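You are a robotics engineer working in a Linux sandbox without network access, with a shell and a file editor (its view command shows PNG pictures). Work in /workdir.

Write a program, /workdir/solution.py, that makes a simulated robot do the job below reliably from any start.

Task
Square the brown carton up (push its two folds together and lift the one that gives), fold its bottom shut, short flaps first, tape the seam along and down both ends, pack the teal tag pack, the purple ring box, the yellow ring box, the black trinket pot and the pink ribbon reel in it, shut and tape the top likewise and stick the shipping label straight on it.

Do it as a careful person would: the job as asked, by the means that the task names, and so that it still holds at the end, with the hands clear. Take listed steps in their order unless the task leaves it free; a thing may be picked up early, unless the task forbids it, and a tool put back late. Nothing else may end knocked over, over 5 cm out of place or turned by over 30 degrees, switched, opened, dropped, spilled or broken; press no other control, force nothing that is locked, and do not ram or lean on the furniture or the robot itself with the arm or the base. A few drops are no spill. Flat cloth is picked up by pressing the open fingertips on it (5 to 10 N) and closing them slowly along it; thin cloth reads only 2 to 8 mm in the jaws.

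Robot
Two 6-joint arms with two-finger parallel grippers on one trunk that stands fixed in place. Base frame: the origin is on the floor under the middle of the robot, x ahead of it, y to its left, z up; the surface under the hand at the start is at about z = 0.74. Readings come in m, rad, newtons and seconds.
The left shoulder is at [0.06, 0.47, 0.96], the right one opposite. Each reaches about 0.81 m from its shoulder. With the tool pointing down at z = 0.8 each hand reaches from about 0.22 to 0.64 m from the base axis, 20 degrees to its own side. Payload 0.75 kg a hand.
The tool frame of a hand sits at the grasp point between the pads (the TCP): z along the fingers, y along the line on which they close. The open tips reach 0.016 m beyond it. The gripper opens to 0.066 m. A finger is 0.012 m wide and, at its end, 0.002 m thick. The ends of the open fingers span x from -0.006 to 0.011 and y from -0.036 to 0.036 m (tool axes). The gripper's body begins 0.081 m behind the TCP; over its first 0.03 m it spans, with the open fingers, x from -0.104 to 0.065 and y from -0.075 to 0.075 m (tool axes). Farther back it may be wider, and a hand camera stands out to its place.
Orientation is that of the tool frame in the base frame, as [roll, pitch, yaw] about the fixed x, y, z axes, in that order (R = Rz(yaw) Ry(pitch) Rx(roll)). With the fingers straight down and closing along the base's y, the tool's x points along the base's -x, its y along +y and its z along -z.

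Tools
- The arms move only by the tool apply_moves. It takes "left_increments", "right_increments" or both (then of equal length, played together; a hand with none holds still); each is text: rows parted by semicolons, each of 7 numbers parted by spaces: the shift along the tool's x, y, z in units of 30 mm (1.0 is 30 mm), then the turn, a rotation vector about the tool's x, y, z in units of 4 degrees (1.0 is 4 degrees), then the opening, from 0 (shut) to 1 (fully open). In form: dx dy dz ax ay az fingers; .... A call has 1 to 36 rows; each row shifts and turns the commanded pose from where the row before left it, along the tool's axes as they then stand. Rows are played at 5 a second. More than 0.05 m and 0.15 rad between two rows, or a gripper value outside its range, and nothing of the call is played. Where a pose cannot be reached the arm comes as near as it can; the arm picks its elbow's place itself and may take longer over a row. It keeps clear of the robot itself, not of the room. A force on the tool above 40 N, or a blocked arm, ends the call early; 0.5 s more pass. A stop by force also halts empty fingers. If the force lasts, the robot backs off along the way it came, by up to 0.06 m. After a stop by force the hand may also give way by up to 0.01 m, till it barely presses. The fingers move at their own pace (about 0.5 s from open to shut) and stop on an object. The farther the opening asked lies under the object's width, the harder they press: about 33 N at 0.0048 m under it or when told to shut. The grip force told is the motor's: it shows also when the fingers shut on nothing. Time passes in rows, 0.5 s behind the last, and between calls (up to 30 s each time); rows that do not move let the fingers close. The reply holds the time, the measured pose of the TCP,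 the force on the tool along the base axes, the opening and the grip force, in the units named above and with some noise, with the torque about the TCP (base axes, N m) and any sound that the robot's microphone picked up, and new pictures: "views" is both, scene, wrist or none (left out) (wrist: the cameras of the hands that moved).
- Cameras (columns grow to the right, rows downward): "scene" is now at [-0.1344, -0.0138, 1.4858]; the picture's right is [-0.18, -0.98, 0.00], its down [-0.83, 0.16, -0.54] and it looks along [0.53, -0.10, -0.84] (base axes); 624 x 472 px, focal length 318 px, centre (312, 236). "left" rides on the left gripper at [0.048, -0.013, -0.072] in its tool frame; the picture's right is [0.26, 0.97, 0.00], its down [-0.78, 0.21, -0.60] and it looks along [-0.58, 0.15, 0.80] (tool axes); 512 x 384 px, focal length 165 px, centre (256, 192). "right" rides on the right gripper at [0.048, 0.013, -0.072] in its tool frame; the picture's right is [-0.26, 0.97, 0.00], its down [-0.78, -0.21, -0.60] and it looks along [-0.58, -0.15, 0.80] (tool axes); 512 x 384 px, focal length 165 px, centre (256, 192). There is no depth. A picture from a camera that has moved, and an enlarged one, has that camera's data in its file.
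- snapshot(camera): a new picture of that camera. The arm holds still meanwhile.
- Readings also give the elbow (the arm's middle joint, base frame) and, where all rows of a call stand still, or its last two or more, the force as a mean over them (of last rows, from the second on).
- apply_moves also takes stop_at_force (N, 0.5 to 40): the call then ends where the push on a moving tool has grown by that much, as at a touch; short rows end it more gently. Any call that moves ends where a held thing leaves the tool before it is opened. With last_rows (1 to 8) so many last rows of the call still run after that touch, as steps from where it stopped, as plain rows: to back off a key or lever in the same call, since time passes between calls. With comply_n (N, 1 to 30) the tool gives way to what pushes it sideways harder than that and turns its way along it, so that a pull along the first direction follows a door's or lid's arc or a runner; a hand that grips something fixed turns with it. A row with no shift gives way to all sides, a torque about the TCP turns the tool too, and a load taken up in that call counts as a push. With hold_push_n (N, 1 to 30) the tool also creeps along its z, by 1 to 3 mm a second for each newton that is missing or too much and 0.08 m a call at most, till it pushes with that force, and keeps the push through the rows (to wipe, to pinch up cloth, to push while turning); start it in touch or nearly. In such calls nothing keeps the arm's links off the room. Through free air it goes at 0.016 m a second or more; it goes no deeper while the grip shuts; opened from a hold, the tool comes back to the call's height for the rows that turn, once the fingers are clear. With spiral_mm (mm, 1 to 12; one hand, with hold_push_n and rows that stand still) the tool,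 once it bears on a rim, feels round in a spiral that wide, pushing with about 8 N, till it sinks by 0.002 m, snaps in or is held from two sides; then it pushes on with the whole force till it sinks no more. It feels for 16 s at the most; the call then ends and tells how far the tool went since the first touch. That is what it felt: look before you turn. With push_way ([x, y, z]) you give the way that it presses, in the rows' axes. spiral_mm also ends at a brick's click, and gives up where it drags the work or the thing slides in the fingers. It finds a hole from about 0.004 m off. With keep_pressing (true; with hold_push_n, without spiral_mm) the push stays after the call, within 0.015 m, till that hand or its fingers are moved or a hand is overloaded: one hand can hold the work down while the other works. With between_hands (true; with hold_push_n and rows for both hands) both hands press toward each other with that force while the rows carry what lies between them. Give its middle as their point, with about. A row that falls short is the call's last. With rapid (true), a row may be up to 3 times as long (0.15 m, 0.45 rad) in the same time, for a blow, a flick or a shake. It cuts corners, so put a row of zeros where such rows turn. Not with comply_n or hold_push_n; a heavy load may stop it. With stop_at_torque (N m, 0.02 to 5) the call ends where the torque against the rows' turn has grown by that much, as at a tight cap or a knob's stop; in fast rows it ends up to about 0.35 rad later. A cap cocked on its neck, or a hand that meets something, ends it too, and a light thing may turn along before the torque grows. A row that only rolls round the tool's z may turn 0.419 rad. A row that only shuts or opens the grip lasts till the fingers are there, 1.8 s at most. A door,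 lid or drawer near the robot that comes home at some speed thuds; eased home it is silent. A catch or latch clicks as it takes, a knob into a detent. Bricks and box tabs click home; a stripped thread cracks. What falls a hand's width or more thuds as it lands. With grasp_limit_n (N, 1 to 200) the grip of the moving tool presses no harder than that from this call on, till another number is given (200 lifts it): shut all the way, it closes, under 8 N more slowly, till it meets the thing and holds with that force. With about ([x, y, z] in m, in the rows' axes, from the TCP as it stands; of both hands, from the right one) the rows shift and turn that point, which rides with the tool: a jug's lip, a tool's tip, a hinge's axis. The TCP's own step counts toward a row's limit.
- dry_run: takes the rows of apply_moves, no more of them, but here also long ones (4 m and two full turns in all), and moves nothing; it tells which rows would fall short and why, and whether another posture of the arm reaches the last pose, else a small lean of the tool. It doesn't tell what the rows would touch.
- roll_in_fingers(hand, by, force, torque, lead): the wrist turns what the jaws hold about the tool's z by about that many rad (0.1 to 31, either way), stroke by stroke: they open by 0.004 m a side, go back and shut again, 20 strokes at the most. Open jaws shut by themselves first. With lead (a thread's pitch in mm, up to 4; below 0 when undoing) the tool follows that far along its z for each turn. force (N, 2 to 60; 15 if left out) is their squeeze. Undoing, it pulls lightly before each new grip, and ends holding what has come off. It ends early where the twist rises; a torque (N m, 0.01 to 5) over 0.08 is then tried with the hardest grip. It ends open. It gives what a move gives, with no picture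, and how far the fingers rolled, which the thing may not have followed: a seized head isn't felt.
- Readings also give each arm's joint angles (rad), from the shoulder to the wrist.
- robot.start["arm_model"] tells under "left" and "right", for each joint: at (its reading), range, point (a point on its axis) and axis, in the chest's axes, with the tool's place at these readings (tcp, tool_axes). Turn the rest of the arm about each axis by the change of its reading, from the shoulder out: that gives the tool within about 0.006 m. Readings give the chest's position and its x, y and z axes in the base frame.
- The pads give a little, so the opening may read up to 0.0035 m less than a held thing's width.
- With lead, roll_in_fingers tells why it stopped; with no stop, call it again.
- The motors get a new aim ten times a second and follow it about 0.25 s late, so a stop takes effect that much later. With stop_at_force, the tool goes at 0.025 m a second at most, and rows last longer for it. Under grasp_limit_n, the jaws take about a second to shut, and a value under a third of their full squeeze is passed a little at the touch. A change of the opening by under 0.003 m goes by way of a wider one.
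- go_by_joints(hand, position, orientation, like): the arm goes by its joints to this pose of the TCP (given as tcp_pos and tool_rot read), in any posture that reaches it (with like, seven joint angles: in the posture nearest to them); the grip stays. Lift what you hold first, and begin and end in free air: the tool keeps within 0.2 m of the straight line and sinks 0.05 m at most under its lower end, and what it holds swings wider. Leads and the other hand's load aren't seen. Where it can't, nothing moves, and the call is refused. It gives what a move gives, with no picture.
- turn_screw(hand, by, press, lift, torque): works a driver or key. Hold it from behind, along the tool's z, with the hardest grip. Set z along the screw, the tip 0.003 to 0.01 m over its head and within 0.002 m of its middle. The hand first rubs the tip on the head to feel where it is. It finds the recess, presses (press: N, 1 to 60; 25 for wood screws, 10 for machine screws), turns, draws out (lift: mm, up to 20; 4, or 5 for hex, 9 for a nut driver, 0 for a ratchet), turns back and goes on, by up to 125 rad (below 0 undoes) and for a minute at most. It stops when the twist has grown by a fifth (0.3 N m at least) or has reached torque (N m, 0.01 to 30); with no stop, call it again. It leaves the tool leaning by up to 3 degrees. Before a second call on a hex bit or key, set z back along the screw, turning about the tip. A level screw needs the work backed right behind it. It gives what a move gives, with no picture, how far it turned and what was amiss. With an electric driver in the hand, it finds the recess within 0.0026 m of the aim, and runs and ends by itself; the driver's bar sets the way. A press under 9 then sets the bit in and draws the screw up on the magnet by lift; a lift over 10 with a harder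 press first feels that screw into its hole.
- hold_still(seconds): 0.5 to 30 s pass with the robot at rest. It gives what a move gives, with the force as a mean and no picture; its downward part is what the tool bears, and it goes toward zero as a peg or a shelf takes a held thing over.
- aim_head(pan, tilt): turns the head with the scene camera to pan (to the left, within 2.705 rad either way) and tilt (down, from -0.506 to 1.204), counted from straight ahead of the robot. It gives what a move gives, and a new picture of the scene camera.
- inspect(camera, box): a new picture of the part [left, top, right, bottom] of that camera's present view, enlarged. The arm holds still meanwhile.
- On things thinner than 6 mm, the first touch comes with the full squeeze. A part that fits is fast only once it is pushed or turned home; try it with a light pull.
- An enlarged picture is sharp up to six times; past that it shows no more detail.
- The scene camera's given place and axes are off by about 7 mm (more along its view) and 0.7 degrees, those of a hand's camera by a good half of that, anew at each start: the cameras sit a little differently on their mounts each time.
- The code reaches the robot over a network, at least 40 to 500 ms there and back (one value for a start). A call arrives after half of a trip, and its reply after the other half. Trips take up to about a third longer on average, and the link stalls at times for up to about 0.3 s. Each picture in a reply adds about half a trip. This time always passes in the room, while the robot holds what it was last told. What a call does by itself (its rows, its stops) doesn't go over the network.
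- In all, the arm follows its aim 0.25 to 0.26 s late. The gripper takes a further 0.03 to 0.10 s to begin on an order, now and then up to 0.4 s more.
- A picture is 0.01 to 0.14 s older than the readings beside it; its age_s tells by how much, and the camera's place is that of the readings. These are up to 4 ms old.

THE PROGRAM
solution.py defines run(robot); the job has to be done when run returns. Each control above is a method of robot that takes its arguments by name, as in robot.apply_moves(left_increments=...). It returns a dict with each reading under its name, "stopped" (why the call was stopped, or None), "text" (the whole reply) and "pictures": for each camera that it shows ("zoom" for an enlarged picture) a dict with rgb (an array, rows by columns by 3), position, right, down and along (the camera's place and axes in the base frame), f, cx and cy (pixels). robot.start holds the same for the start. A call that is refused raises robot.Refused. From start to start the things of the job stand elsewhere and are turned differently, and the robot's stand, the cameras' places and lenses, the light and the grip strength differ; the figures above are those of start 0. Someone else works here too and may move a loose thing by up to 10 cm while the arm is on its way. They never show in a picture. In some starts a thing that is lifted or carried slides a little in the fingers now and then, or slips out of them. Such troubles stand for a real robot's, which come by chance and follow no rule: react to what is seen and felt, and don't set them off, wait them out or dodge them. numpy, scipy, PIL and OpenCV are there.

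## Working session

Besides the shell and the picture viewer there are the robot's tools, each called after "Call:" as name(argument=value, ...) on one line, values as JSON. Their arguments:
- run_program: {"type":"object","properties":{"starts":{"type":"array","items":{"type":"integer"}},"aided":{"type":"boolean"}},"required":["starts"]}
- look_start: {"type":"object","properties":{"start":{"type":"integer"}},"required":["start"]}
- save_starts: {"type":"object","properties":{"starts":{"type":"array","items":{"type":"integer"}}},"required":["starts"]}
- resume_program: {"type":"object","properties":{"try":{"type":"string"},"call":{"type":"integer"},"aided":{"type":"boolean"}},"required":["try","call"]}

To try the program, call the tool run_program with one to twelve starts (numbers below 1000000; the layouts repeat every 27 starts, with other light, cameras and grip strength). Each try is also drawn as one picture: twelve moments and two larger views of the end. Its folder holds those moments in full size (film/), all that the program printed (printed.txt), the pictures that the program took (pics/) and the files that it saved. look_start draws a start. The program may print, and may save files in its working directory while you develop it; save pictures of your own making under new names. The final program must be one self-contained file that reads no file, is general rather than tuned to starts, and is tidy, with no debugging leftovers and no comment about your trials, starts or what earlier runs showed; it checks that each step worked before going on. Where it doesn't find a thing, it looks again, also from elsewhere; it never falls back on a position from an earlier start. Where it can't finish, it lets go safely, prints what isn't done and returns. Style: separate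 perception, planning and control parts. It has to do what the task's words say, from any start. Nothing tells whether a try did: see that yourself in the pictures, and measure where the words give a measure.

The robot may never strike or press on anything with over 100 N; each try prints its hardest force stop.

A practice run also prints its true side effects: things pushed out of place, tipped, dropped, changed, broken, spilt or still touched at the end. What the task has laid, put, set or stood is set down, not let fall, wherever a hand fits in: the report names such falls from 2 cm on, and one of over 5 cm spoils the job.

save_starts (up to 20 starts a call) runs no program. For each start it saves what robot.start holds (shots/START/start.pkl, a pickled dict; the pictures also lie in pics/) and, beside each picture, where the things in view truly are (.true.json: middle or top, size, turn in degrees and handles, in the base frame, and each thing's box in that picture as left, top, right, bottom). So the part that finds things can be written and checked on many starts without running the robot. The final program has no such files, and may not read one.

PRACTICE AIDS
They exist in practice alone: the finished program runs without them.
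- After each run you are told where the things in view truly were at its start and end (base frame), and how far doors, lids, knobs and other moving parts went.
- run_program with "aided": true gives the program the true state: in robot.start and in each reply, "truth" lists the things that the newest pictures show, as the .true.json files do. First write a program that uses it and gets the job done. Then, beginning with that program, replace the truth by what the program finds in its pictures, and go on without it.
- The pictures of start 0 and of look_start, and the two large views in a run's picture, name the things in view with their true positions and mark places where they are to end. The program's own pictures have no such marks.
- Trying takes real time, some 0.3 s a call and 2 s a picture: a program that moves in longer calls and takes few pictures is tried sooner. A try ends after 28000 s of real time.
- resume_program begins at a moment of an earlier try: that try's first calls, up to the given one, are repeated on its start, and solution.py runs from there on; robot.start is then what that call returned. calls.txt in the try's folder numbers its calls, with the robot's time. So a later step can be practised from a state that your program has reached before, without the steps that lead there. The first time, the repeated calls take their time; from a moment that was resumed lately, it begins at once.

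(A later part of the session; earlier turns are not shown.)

Call:
run_program(starts=[7,0,2,3,4,5], aided=true)

```text
start 7: the program ran to its end; ended at 235 s after 114 calls; force stops 0; side effects: none; picture: runs/072_start7/film.png
truly, at the start (base frame, m): brown carton middle [0.419, -0.052, 0.742], turned -85.0 degrees; teal tag pack middle [0.54, 0.212, 0.76], turned -90.0 degrees; brown carton inside top [0.379, -0.055, 0.818], turned -85.0 degrees; purple ring box middle [0.369, 0.262, 0.768], turned -90.0 degrees; yellow ring box middle [0.369, 0.162, 0.768], turned -90.0 degrees; black trinket pot middle [0.456, 0.262, 0.771], turned -90.0 degrees; pink ribbon reel middle [0.456, 0.162, 0.761], turned -90.0 degrees; shipping label middle [0.66, 0.194, 0.815], turned -89.0 degrees; brown carton left bottom flap middle [0.336, -0.023, 0.748], turned to 0.0 degrees (shut 90.0, open 0.0); brown carton front bottom flap middle [0.335, -0.058, 0.742], turned to 0.0 degrees (shut 90.0, open 0.0); black work board middle [0.454, 0.212, 0.744], turned -90.0 degrees; brown carton left wall middle [0.416, -0.017, 0.748], turned to 2.0 degrees (shut 90.0, open 0.0); brown carton back bottom flap middle [0.347, -0.208, 0.751], turned to 0.0 degrees (shut 90.0, open 0.0); brown carton back wall middle [0.431, -0.201, 0.751], turned to 178.0 degrees (shut 90.0, open 0.0); brown carton left top flap middle [0.496, -0.01, 0.748], turned to 0.0 degrees (shut 90.0, open 0.0); brown carton front top flap middle [0.502, -0.045, 0.742], turned to 0.0 degrees (shut 90.0, open 0.0)
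truly, at the end (base frame, m): brown carton middle [0.411, -0.011, 0.861], turned -152.0 degrees; teal tag pack middle [0.54, 0.212, 0.76], turned -90.0 degrees; brown carton inside top [0.447, -0.079, 0.901], turned -152.0 degrees; purple ring box middle [0.369, 0.262, 0.768], turned -90.0 degrees; yellow ring box middle [0.369, 0.162, 0.768], turned -90.0 degrees; black trinket pot middle [0.456, 0.262, 0.771], turned -90.0 degrees; pink ribbon reel middle [0.456, 0.162, 0.761], turned -90.0 degrees; shipping label middle [0.66, 0.194, 0.815], turned -89.0 degrees; brown carton back bottom flap middle [0.368, -0.161, 0.945], turned to -6.7 degrees (shut 90.0, open 0.0); brown carton right bottom flap middle [0.29, -0.136, 0.941], turned to 0.0 degrees (shut 90.0, open 0.0); brown carton right wall middle [0.29, -0.136, 0.861], turned to 43.7 degrees (shut 90.0, open 0.0); brown carton back wall middle [0.366, -0.157, 0.861], turned to 136.3 degrees (shut 90.0, open 0.0); red tape gun middle [0.535, -0.416, 0.769], turned -1.0 degrees
truly, parts that move: brown carton left bottom flap turns from 90 (shut) to 0 (open) degrees: 0 at the start, -45.7 to 0 on the way, -10.3 at the end; brown carton front bottom flap turns from 90 (shut) to 0 (open) degrees: 0 at the start, -19.9 to 0.1 on the way, -7 at the end; brown carton left wall turns from 90 (shut) to 0 (open) degrees: 2 at the start, 2 to 50.3 on the way, 43.4 at the end; brown carton back bottom flap turns from 90 (shut) to 0 (open) degrees: 0 at the start, -19.2 to 0 on the way, -6.7 at the end; brown carton back wall turns from 90 (shut) to 0 (open) degrees: 178 at the start, 129.7 to 178 on the way, 136.3 at the end; brown carton left top flap turns from 90 (shut) to 0 (open) degrees: 0 at the start, -1.6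 to 0 on the way, -1.4 at the end; brown carton front top flap turns from 90 (shut) to 0 (open) degrees: 0 at the start, 0 to 2.5 on the way, 1.1 at the end; brown carton back top flap turns from 90 (shut) to 0 (open) degrees: 0 at the start, 0 to 0 on the way, 0 at the end
NOT DONE: halted in step 2

start 0: the program ran to its end; ended at 549 s after 280 calls; force stops 0; side effects: none; picture: runs/072_start0/film.png
truly, at the start (base frame, m): brown carton middle [0.386, -0.152, 0.742], turned -96.0 degrees; teal tag pack middle [0.49, 0.112, 0.76], turned -90.0 degrees; brown carton inside top [0.346, -0.148, 0.818], turned -96.0 degrees; purple ring box middle [0.319, 0.162, 0.768], turned -90.0 degrees; yellow ring box middle [0.319, 0.062, 0.768], turned -90.0 degrees; black trinket pot middle [0.406, 0.162, 0.771], turned -90.0 degrees; pink ribbon reel middle [0.406, 0.062, 0.761], turned -90.0 degrees; shipping label middle [0.627, 0.111, 0.815], turned -84.0 degrees; black work board middle [0.404, 0.112, 0.744], turned -90.0 degrees; brown carton left wall middle [0.389, -0.117, 0.748], turned to 2.0 degrees (shut 90.0, open 0.0); brown carton back wall middle [0.37, -0.301, 0.751], turned to 178.0 degrees (shut 90.0, open 0.0); brown carton front bottom flap middle [0.302, -0.143, 0.742], turned to 0.0 degrees (shut 90.0, open 0.0); brown carton left bottom flap middle [0.31, -0.109, 0.748], turned to 0.0 degrees (shut 90.0, open 0.0); brown carton back bottom flap middle [0.286, -0.292, 0.751], turned to 0.0 degrees (shut 90.0, open 0.0); brown carton front top flap middle [0.469, -0.161, 0.742], turned to 0.0 degrees (shut 90.0, open 0.0); brown carton left top flap middle [0.469, -0.126, 0.748], turned to 0.0 degrees (shut 90.0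, open 0.0)
truly, at the end (base frame, m): brown carton middle [0.371, -0.026, 0.861], turned 180.0 degrees; teal tag pack middle [0.49, 0.112, 0.76], turned -90.0 degrees; brown carton inside top [0.371, -0.103, 0.901], turned 180.0 degrees; purple ring box middle [0.319, 0.162, 0.768], turned -90.0 degrees; yellow ring box middle [0.319, 0.062, 0.768], turned -90.0 degrees; black trinket pot middle [0.406, 0.162, 0.771], turned -90.0 degrees; pink ribbon reel middle [0.406, 0.062, 0.761], turned -90.0 degrees; shipping label middle [0.627, 0.111, 0.815], turned -84.0 degrees; brown carton back bottom flap middle [0.364, -0.211, 0.929], turned to -54.3 degrees (shut 90.0, open 0.0); brown carton back wall middle [0.364, -0.18, 0.861], turned to 92.6 degrees (shut 90.0, open 0.0); red tape gun middle [0.499, -0.544, 0.769], turned 0.0 degrees; brown carton right bottom flap middle [0.292, -0.104, 0.915], turned to 71.4 degrees (shut 90.0, open 0.0); brown carton back top flap middle [0.364, -0.179, 0.778], turned to 0.4 degrees (shut 90.0, open 0.0); brown carton right wall middle [0.256, -0.103, 0.861], turned to 87.4 degrees (shut 90.0, open 0.0)
truly, parts that move: brown carton left wall turns from 90 (shut) to 0 (open) degrees: 2 at the start, 2 to 135 on the way, 87.4 at the end; brown carton back wall turns from 90 (shut) to 0 (open) degrees: 178 at the start, 45 to 178 on the way, 92.6 at the end; brown carton front bottom flap turns from 90 (shut) to 0 (open) degrees: 0 at the start, -68.4 to 0.2 on the way, -35.9 at the end; brown carton left bottom flap turns from 90 (shut) to 0 (open) degrees: 0 at the start, -47.3 to 124.4 on the way, 74.8 at the end; brown carton back bottom flap turns from 90 (shut) to 0 (open) degrees: 0 at the start, -99.5 to 0 on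 the way, -54.3 at the end; brown carton front top flap turns from 90 (shut) to 0 (open) degrees: 0 at the start, 0 to 2.4 on the way, 1 at the end; brown carton left top flap turns from 90 (shut) to 0 (open) degrees: 0 at the start, -1.3 to 0 on the way, -1.1 at the end; brown carton back top flap turns from 90 (shut) to 0 (open) degrees: 0 at the start, -0.4 to 1.3 on the way, 0.4 at the end
NOT DONE shut and tape the bottom

start 2: the program ran to its end; ended at 616 s after 278 calls; force stops 0; side effects: none; picture: runs/072_start2/film.png
truly, at the start (base frame, m): teal tag pack middle [0.377, 0.068, 0.76], turned 177.0 degrees; brown carton inside top [0.423, -0.145, 0.818], turned -116.0 degrees; purple ring box middle [0.435, 0.236, 0.768], turned 177.0 degrees; yellow ring box middle [0.335, 0.241, 0.768], turned 177.0 degrees; black trinket pot middle [0.431, 0.149, 0.771], turned 177.0 degrees; pink ribbon reel middle [0.331, 0.154, 0.761], turned 177.0 degrees; shipping label middle [0.59, 0.075, 0.815], turned -90.0 degrees; brown carton front bottom flap middle [0.383, -0.126, 0.742], turned to 0.0 degrees (shut 90.0, open 0.0); brown carton back bottom flap middle [0.317, -0.261, 0.751], turned to 0.0 degrees (shut 90.0, open 0.0); brown carton left bottom flap middle [0.402, -0.096, 0.748], turned to 0.0 degrees (shut 90.0, open 0.0); brown carton back wall middle [0.393, -0.297, 0.751], turned to 178.0 degrees (shut 90.0, open 0.0); brown carton left wall middle [0.474, -0.131, 0.748], turned to 2.0 degrees (shut 90.0, open 0.0); brown carton front top flap middle [0.534, -0.199, 0.742], turned to 0.0 degrees (shut 90.0, open 0.0); brown carton left top flap middle [0.545, -0.166, 0.748], turned to 0.0 degrees (shut 90.0, open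 0.0); brown carton back top flap middle [0.468, -0.334, 0.751], turned to 0.0 degrees (shut 90.0, open 0.0); black work board middle [0.381, 0.154, 0.744], turned 177.0 degrees
truly, at the end (base frame, m): brown carton middle [0.299, 0.015, 0.861], turned -178.0 degrees; teal tag pack middle [0.377, 0.072, 0.76], turned 177.0 degrees; brown carton inside top [0.302, -0.062, 0.901], turned -178.0 degrees; purple ring box middle [0.435, 0.24, 0.768], turned 177.0 degrees; yellow ring box middle [0.336, 0.246, 0.768], turned 177.0 degrees; black trinket pot middle [0.431, 0.154, 0.771], turned 177.0 degrees; pink ribbon reel middle [0.331, 0.158, 0.761], turned 177.0 degrees; shipping label middle [0.59, 0.075, 0.815], turned -90.0 degrees; red tape gun middle [0.336, -0.5, 0.769], turned -1.0 degrees; brown carton back wall middle [0.299, -0.139, 0.861], turned to 92.4 degrees (shut 90.0, open 0.0); brown carton back bottom flap middle [0.298, -0.109, 0.931], turned to 50.9 degrees (shut 90.0, open 0.0)
truly, parts that move: brown carton front bottom flap turns from 90 (shut) to 0 (open) degrees: 0 at the start, -70.3 to 90.4 on the way, 53.1 at the end; brown carton back bottom flap turns from 90 (shut) to 0 (open) degrees: 0 at the start, -94.3 to 90.3 on the way, 50.9 at the end; brown carton left bottom flap turns from 90 (shut) to 0 (open) degrees: 0 at the start, -43.7 to 124.7 on the way, 88.7 at the end; brown carton back wall turns from 90 (shut) to 0 (open) degrees: 178 at the start, 45 to 178 on the way, 92.4 at the end; brown carton left wall turns from 90 (shut) to 0 (open) degrees: 2 at the start, 2 to 135 on the way, 87.6 at the end; brown carton front top flap turns from 90 (shut) to 0 (open) degrees: 0 at the start, 0 to 13 on the way, 3.2 at the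 end; brown carton left top flap turns from 90 (shut) to 0 (open) degrees: 0 at the start, -0.8 to 0 on the way, -0.7 at the end; brown carton back top flap turns from 90 (shut) to 0 (open) degrees: 0 at the start, -1.9 to 4.4 on the way, -0.6 at the end
NOT DONE: halted in step 3

start 3: the program ran to its end; ended at 316 s after 149 calls; force stops 1, the hardest at 40 N; side effects: none; picture: runs/072_start3/film.png
truly, at the start (base frame, m): brown carton middle [0.469, -0.17, 0.742], turned -78.0 degrees; teal tag pack middle [0.344, 0.036, 0.76], turned -179.0 degrees; brown carton inside top [0.43, -0.178, 0.818], turned -78.0 degrees; purple ring box middle [0.39, 0.208, 0.768], turned -179.0 degrees; yellow ring box middle [0.29, 0.206, 0.768], turned -179.0 degrees; black trinket pot middle [0.392, 0.121, 0.771], turned -179.0 degrees; pink ribbon reel middle [0.292, 0.119, 0.761], turned -179.0 degrees; shipping label middle [0.584, 0.111, 0.815], turned -96.0 degrees; black work board middle [0.342, 0.122, 0.744], turned -179.0 degrees; brown carton left bottom flap middle [0.383, -0.152, 0.748], turned to 0.0 degrees (shut 90.0, open 0.0); brown carton front bottom flap middle [0.387, -0.187, 0.742], turned to 0.0 degrees (shut 90.0, open 0.0); brown carton left wall middle [0.461, -0.135, 0.748], turned to 2.0 degrees (shut 90.0, open 0.0); label feeder middle [0.61, 0.108, 0.777], turned -96.0 degrees; brown carton back bottom flap middle [0.418, -0.334, 0.751], turned to 0.0 degrees (shut 90.0, open 0.0); yellow t-shirt middle [0.586, 0.299, 0.773]; brown carton left top flap middle [0.54, -0.119, 0.748], turned to 0.0 degrees (shut 90.0, open 0.0)
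truly, at the end (base frame, m): brown carton middle [0.433, -0.022, 0.861], turned -168.0 degrees; teal tag pack middle [0.344, 0.036, 0.76], turned -179.0 degrees; brown carton inside top [0.449, -0.097, 0.901], turned -168.0 degrees; purple ring box middle [0.39, 0.208, 0.768], turned -179.0 degrees; yellow ring box middle [0.29, 0.206, 0.768], turned -179.0 degrees; black trinket pot middle [0.392, 0.121, 0.771], turned -179.0 degrees; pink ribbon reel middle [0.292, 0.119, 0.761], turned -179.0 degrees; shipping label middle [0.584, 0.111, 0.815], turned -96.0 degrees; brown carton back bottom flap middle [0.342, -0.149, 0.945], turned to -7.8 degrees (shut 90.0, open 0.0); red tape gun middle [0.486, -0.518, 0.769], turned 2.0 degrees; brown carton right bottom flap middle [0.278, -0.104, 0.941], turned to -0.0 degrees (shut 90.0, open 0.0); brown carton back wall middle [0.341, -0.144, 0.861], turned to 139.9 degrees (shut 90.0, open 0.0); brown carton right wall middle [0.278, -0.104, 0.861], turned to 40.1 degrees (shut 90.0, open 0.0)
truly, parts that move: brown carton left bottom flap turns from 90 (shut) to 0 (open) degrees: 0 at the start, -45.4 to 0 on the way, -10.3 at the end; brown carton front bottom flap turns from 90 (shut) to 0 (open) degrees: 0 at the start, -19.2 to 0.1 on the way, -6.9 at the end; brown carton left wall turns from 90 (shut) to 0 (open) degrees: 2 at the start, 2 to 50.8 on the way, 40.9 at the end; brown carton back bottom flap turns from 90 (shut) to 0 (open) degrees: 0 at the start, -19.9 to 0 on the way, -7.8 at the end; brown carton left top flap turns from 90 (shut) to 0 (open) degrees: 0 at the start, -1.2 to 0 on the way, -1.2 at the end; brown carton front top flap turns from 90 (shut) to 0 (open) degrees: 0 at the start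, 0 to 1.4 on the way, 1.3 at the end; brown carton back wall turns from 90 (shut) to 0 (open) degrees: 178 at the start, 129.2 to 178 on the way, 139.9 at the end; brown carton back top flap turns from 90 (shut) to 0 (open) degrees: 0 at the start, -2 to 0 on the way, -1 at the end
NOT DONE: halted in step 2

start 4: the program ran to its end; ended at 550 s after 255 calls; force stops 0; side effects: tape gun on the floor; picture: runs/072_start4/film.png
truly, at the start (base frame, m): brown carton middle [0.434, -0.064, 0.742], turned -61.0 degrees; teal tag pack middle [0.496, 0.209, 0.76], turned -91.0 degrees; brown carton inside top [0.4, -0.083, 0.818], turned -61.0 degrees; purple ring box middle [0.326, 0.261, 0.768], turned -91.0 degrees; yellow ring box middle [0.324, 0.161, 0.768], turned -91.0 degrees; black trinket pot middle [0.413, 0.26, 0.771], turned -91.0 degrees; pink ribbon reel middle [0.411, 0.16, 0.761], turned -91.0 degrees; shipping label middle [0.644, 0.182, 0.815], turned -69.0 degrees; brown carton left bottom flap middle [0.347, -0.072, 0.748], turned to 0.0 degrees (shut 90.0, open 0.0); brown carton front bottom flap middle [0.361, -0.105, 0.742], turned to 0.0 degrees (shut 90.0, open 0.0); brown carton left wall middle [0.417, -0.033, 0.748], turned to 2.0 degrees (shut 90.0, open 0.0); black work board middle [0.41, 0.21, 0.744], turned -91.0 degrees; brown carton back bottom flap middle [0.435, -0.235, 0.751], turned to 0.0 degrees (shut 90.0, open 0.0); brown carton left top flap middle [0.487, 0.006, 0.748], turned to 0.0 degrees (shut 90.0, open 0.0); brown carton back wall middle [0.508, -0.194, 0.751], turned to 178.0 degrees (shut 90.0, open 0.0); brown carton front top flap middle [0.507, -0.023, 0.742], turned to 0.0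 degrees (shut 90.0, open 0.0)
truly, at the end (base frame, m): brown carton middle [0.376, -0.026, 0.861], turned 178.0 degrees; teal tag pack middle [0.496, 0.209, 0.76], turned -91.0 degrees; brown carton inside top [0.373, -0.103, 0.901], turned 178.0 degrees; purple ring box middle [0.326, 0.261, 0.768], turned -91.0 degrees; yellow ring box middle [0.324, 0.161, 0.768], turned -91.0 degrees; black trinket pot middle [0.413, 0.26, 0.771], turned -91.0 degrees; pink ribbon reel middle [0.411, 0.16, 0.761], turned -91.0 degrees; shipping label middle [0.644, 0.182, 0.815], turned -69.0 degrees; brown carton back wall middle [0.364, -0.179, 0.861], turned to 92.5 degrees (shut 90.0, open 0.0); brown carton back bottom flap middle [0.365, -0.141, 0.907], turned to 90.3 degrees (shut 90.0, open 0.0); brown carton right bottom flap middle [0.296, -0.101, 0.903], turned to 90.0 degrees (shut 90.0, open 0.0); brown carton back top flap middle [0.364, -0.178, 0.778], turned to 1.1 degrees (shut 90.0, open 0.0)
truly, parts that move: brown carton left bottom flap turns from 90 (shut) to 0 (open) degrees: 0 at the start, -45.9 to 121.9 on the way, 90 at the end; brown carton front bottom flap turns from 90 (shut) to 0 (open) degrees: 0 at the start, -66.5 to 90.7 on the way, 90.3 at the end; brown carton left wall turns from 90 (shut) to 0 (open) degrees: 2 at the start, 2 to 135 on the way, 87.5 at the end; brown carton back bottom flap turns from 90 (shut) to 0 (open) degrees: 0 at the start, -98.6 to 90.3 on the way, 90.3 at the end; brown carton left top flap turns from 90 (shut) to 0 (open) degrees: 0 at the start, -1.3 to 0 on the way, -1 at the end; brown carton back wall turns from 90 (shut) to 0 (open) degrees: 178 at the start, 45 to 178 on the way, 92.5 at the end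; brown carton front top flap turns from 90 (shut) to 0 (open) degrees: 0 at the start, 0 to 11.1 on the way, 1.7 at the end; brown carton back top flap turns from 90 (shut) to 0 (open) degrees: 0 at the start, -2.8 to 3.4 on the way, 1.1 at the end
NOT DONE: halted in step 3

start 5: the program ran to its end; ended at 602 s after 297 calls; force stops 0; side effects: none; picture: runs/072_start5/film.png
truly, at the start (base frame, m): brown carton middle [0.475, -0.043, 0.742], turned -119.0 degrees; teal tag pack middle [0.49, 0.212, 0.76], turned -90.0 degrees; brown carton inside top [0.441, -0.024, 0.818], turned -119.0 degrees; purple ring box middle [0.319, 0.262, 0.768], turned -90.0 degrees; yellow ring box middle [0.319, 0.162, 0.768], turned -90.0 degrees; black trinket pot middle [0.406, 0.262, 0.771], turned -90.0 degrees; pink ribbon reel middle [0.406, 0.162, 0.761], turned -90.0 degrees; shipping label middle [0.597, 0.226, 0.815], turned -97.0 degrees; brown carton back bottom flap middle [0.33, -0.134, 0.751], turned to 0.0 degrees (shut 90.0, open 0.0); black work board middle [0.404, 0.212, 0.744], turned -90.0 degrees; brown carton back wall middle [0.404, -0.174, 0.751], turned to 178.0 degrees (shut 90.0, open 0.0); brown carton front bottom flap middle [0.402, -0.003, 0.742], turned to 0.0 degrees (shut 90.0, open 0.0); brown carton left bottom flap middle [0.422, 0.026, 0.748], turned to 0.0 degrees (shut 90.0, open 0.0); brown carton left wall middle [0.492, -0.012, 0.748], turned to 2.0 degrees (shut 90.0, open 0.0); yellow t-shirt middle [0.586, 0.399, 0.773]; brown carton back top flap middle [0.477, -0.215, 0.751], turned to 0.0 degrees (shut 90.0, open 0.0)
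truly, at the end (base frame, m): brown carton middle [0.366, -0.019, 0.861], turned -178.0 degrees; teal tag pack middle [0.49, 0.212, 0.76], turned -90.0 degrees; brown carton inside top [0.368, -0.096, 0.901], turned -178.0 degrees; purple ring box middle [0.319, 0.262, 0.768], turned -90.0 degrees; yellow ring box middle [0.319, 0.162, 0.768], turned -90.0 degrees; black trinket pot middle [0.406, 0.262, 0.771], turned -90.0 degrees; pink ribbon reel middle [0.406, 0.162, 0.761], turned -90.0 degrees; shipping label middle [0.597, 0.226, 0.815], turned -97.0 degrees; brown carton back bottom flap middle [0.365, -0.203, 0.93], turned to -52.8 degrees (shut 90.0, open 0.0); red tape gun middle [0.479, -0.438, 0.769], turned 1.0 degrees; brown carton back wall middle [0.364, -0.173, 0.861], turned to 92.5 degrees (shut 90.0, open 0.0); brown carton right bottom flap middle [0.29, -0.1, 0.915], turned to 72.2 degrees (shut 90.0, open 0.0); brown carton back top flap middle [0.364, -0.173, 0.778], turned to 0.2 degrees (shut 90.0, open 0.0); brown carton right wall middle [0.253, -0.099, 0.861], turned to 87.5 degrees (shut 90.0, open 0.0)
truly, parts that move: brown carton back bottom flap turns from 90 (shut) to 0 (open) degrees: 0 at the start, -96.5 to 0 on the way, -52.8 at the end; brown carton back wall turns from 90 (shut) to 0 (open) degrees: 178 at the start, 45 to 178 on the way, 92.5 at the end; brown carton front bottom flap turns from 90 (shut) to 0 (open) degrees: 0 at the start, -69 to 1.4 on the way, -36.4 at the end; brown carton left bottom flap turns from 90 (shut) to 0 (open) degrees: 0 at the start, -45.4 to 124.3 on the way, 74.8 at the end; brown carton left wall turns from 90 (shut) to 0 (open) degrees: 2 at the start, 2 to 135 on the way, 87.5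 at the end; brown carton back top flap turns from 90 (shut) to 0 (open) degrees: 0 at the start, 0 to 1.5 on the way, 0.2 at the end; brown carton front top flap turns from 90 (shut) to 0 (open) degrees: 0 at the start, 0 to 1.4 on the way, 1.3 at the end; brown carton left top flap turns from 90 (shut) to 0 (open) degrees: 0 at the start, -1.3 to 0 on the way, -1.1 at the end
NOT DONE shut and tape the bottom
```

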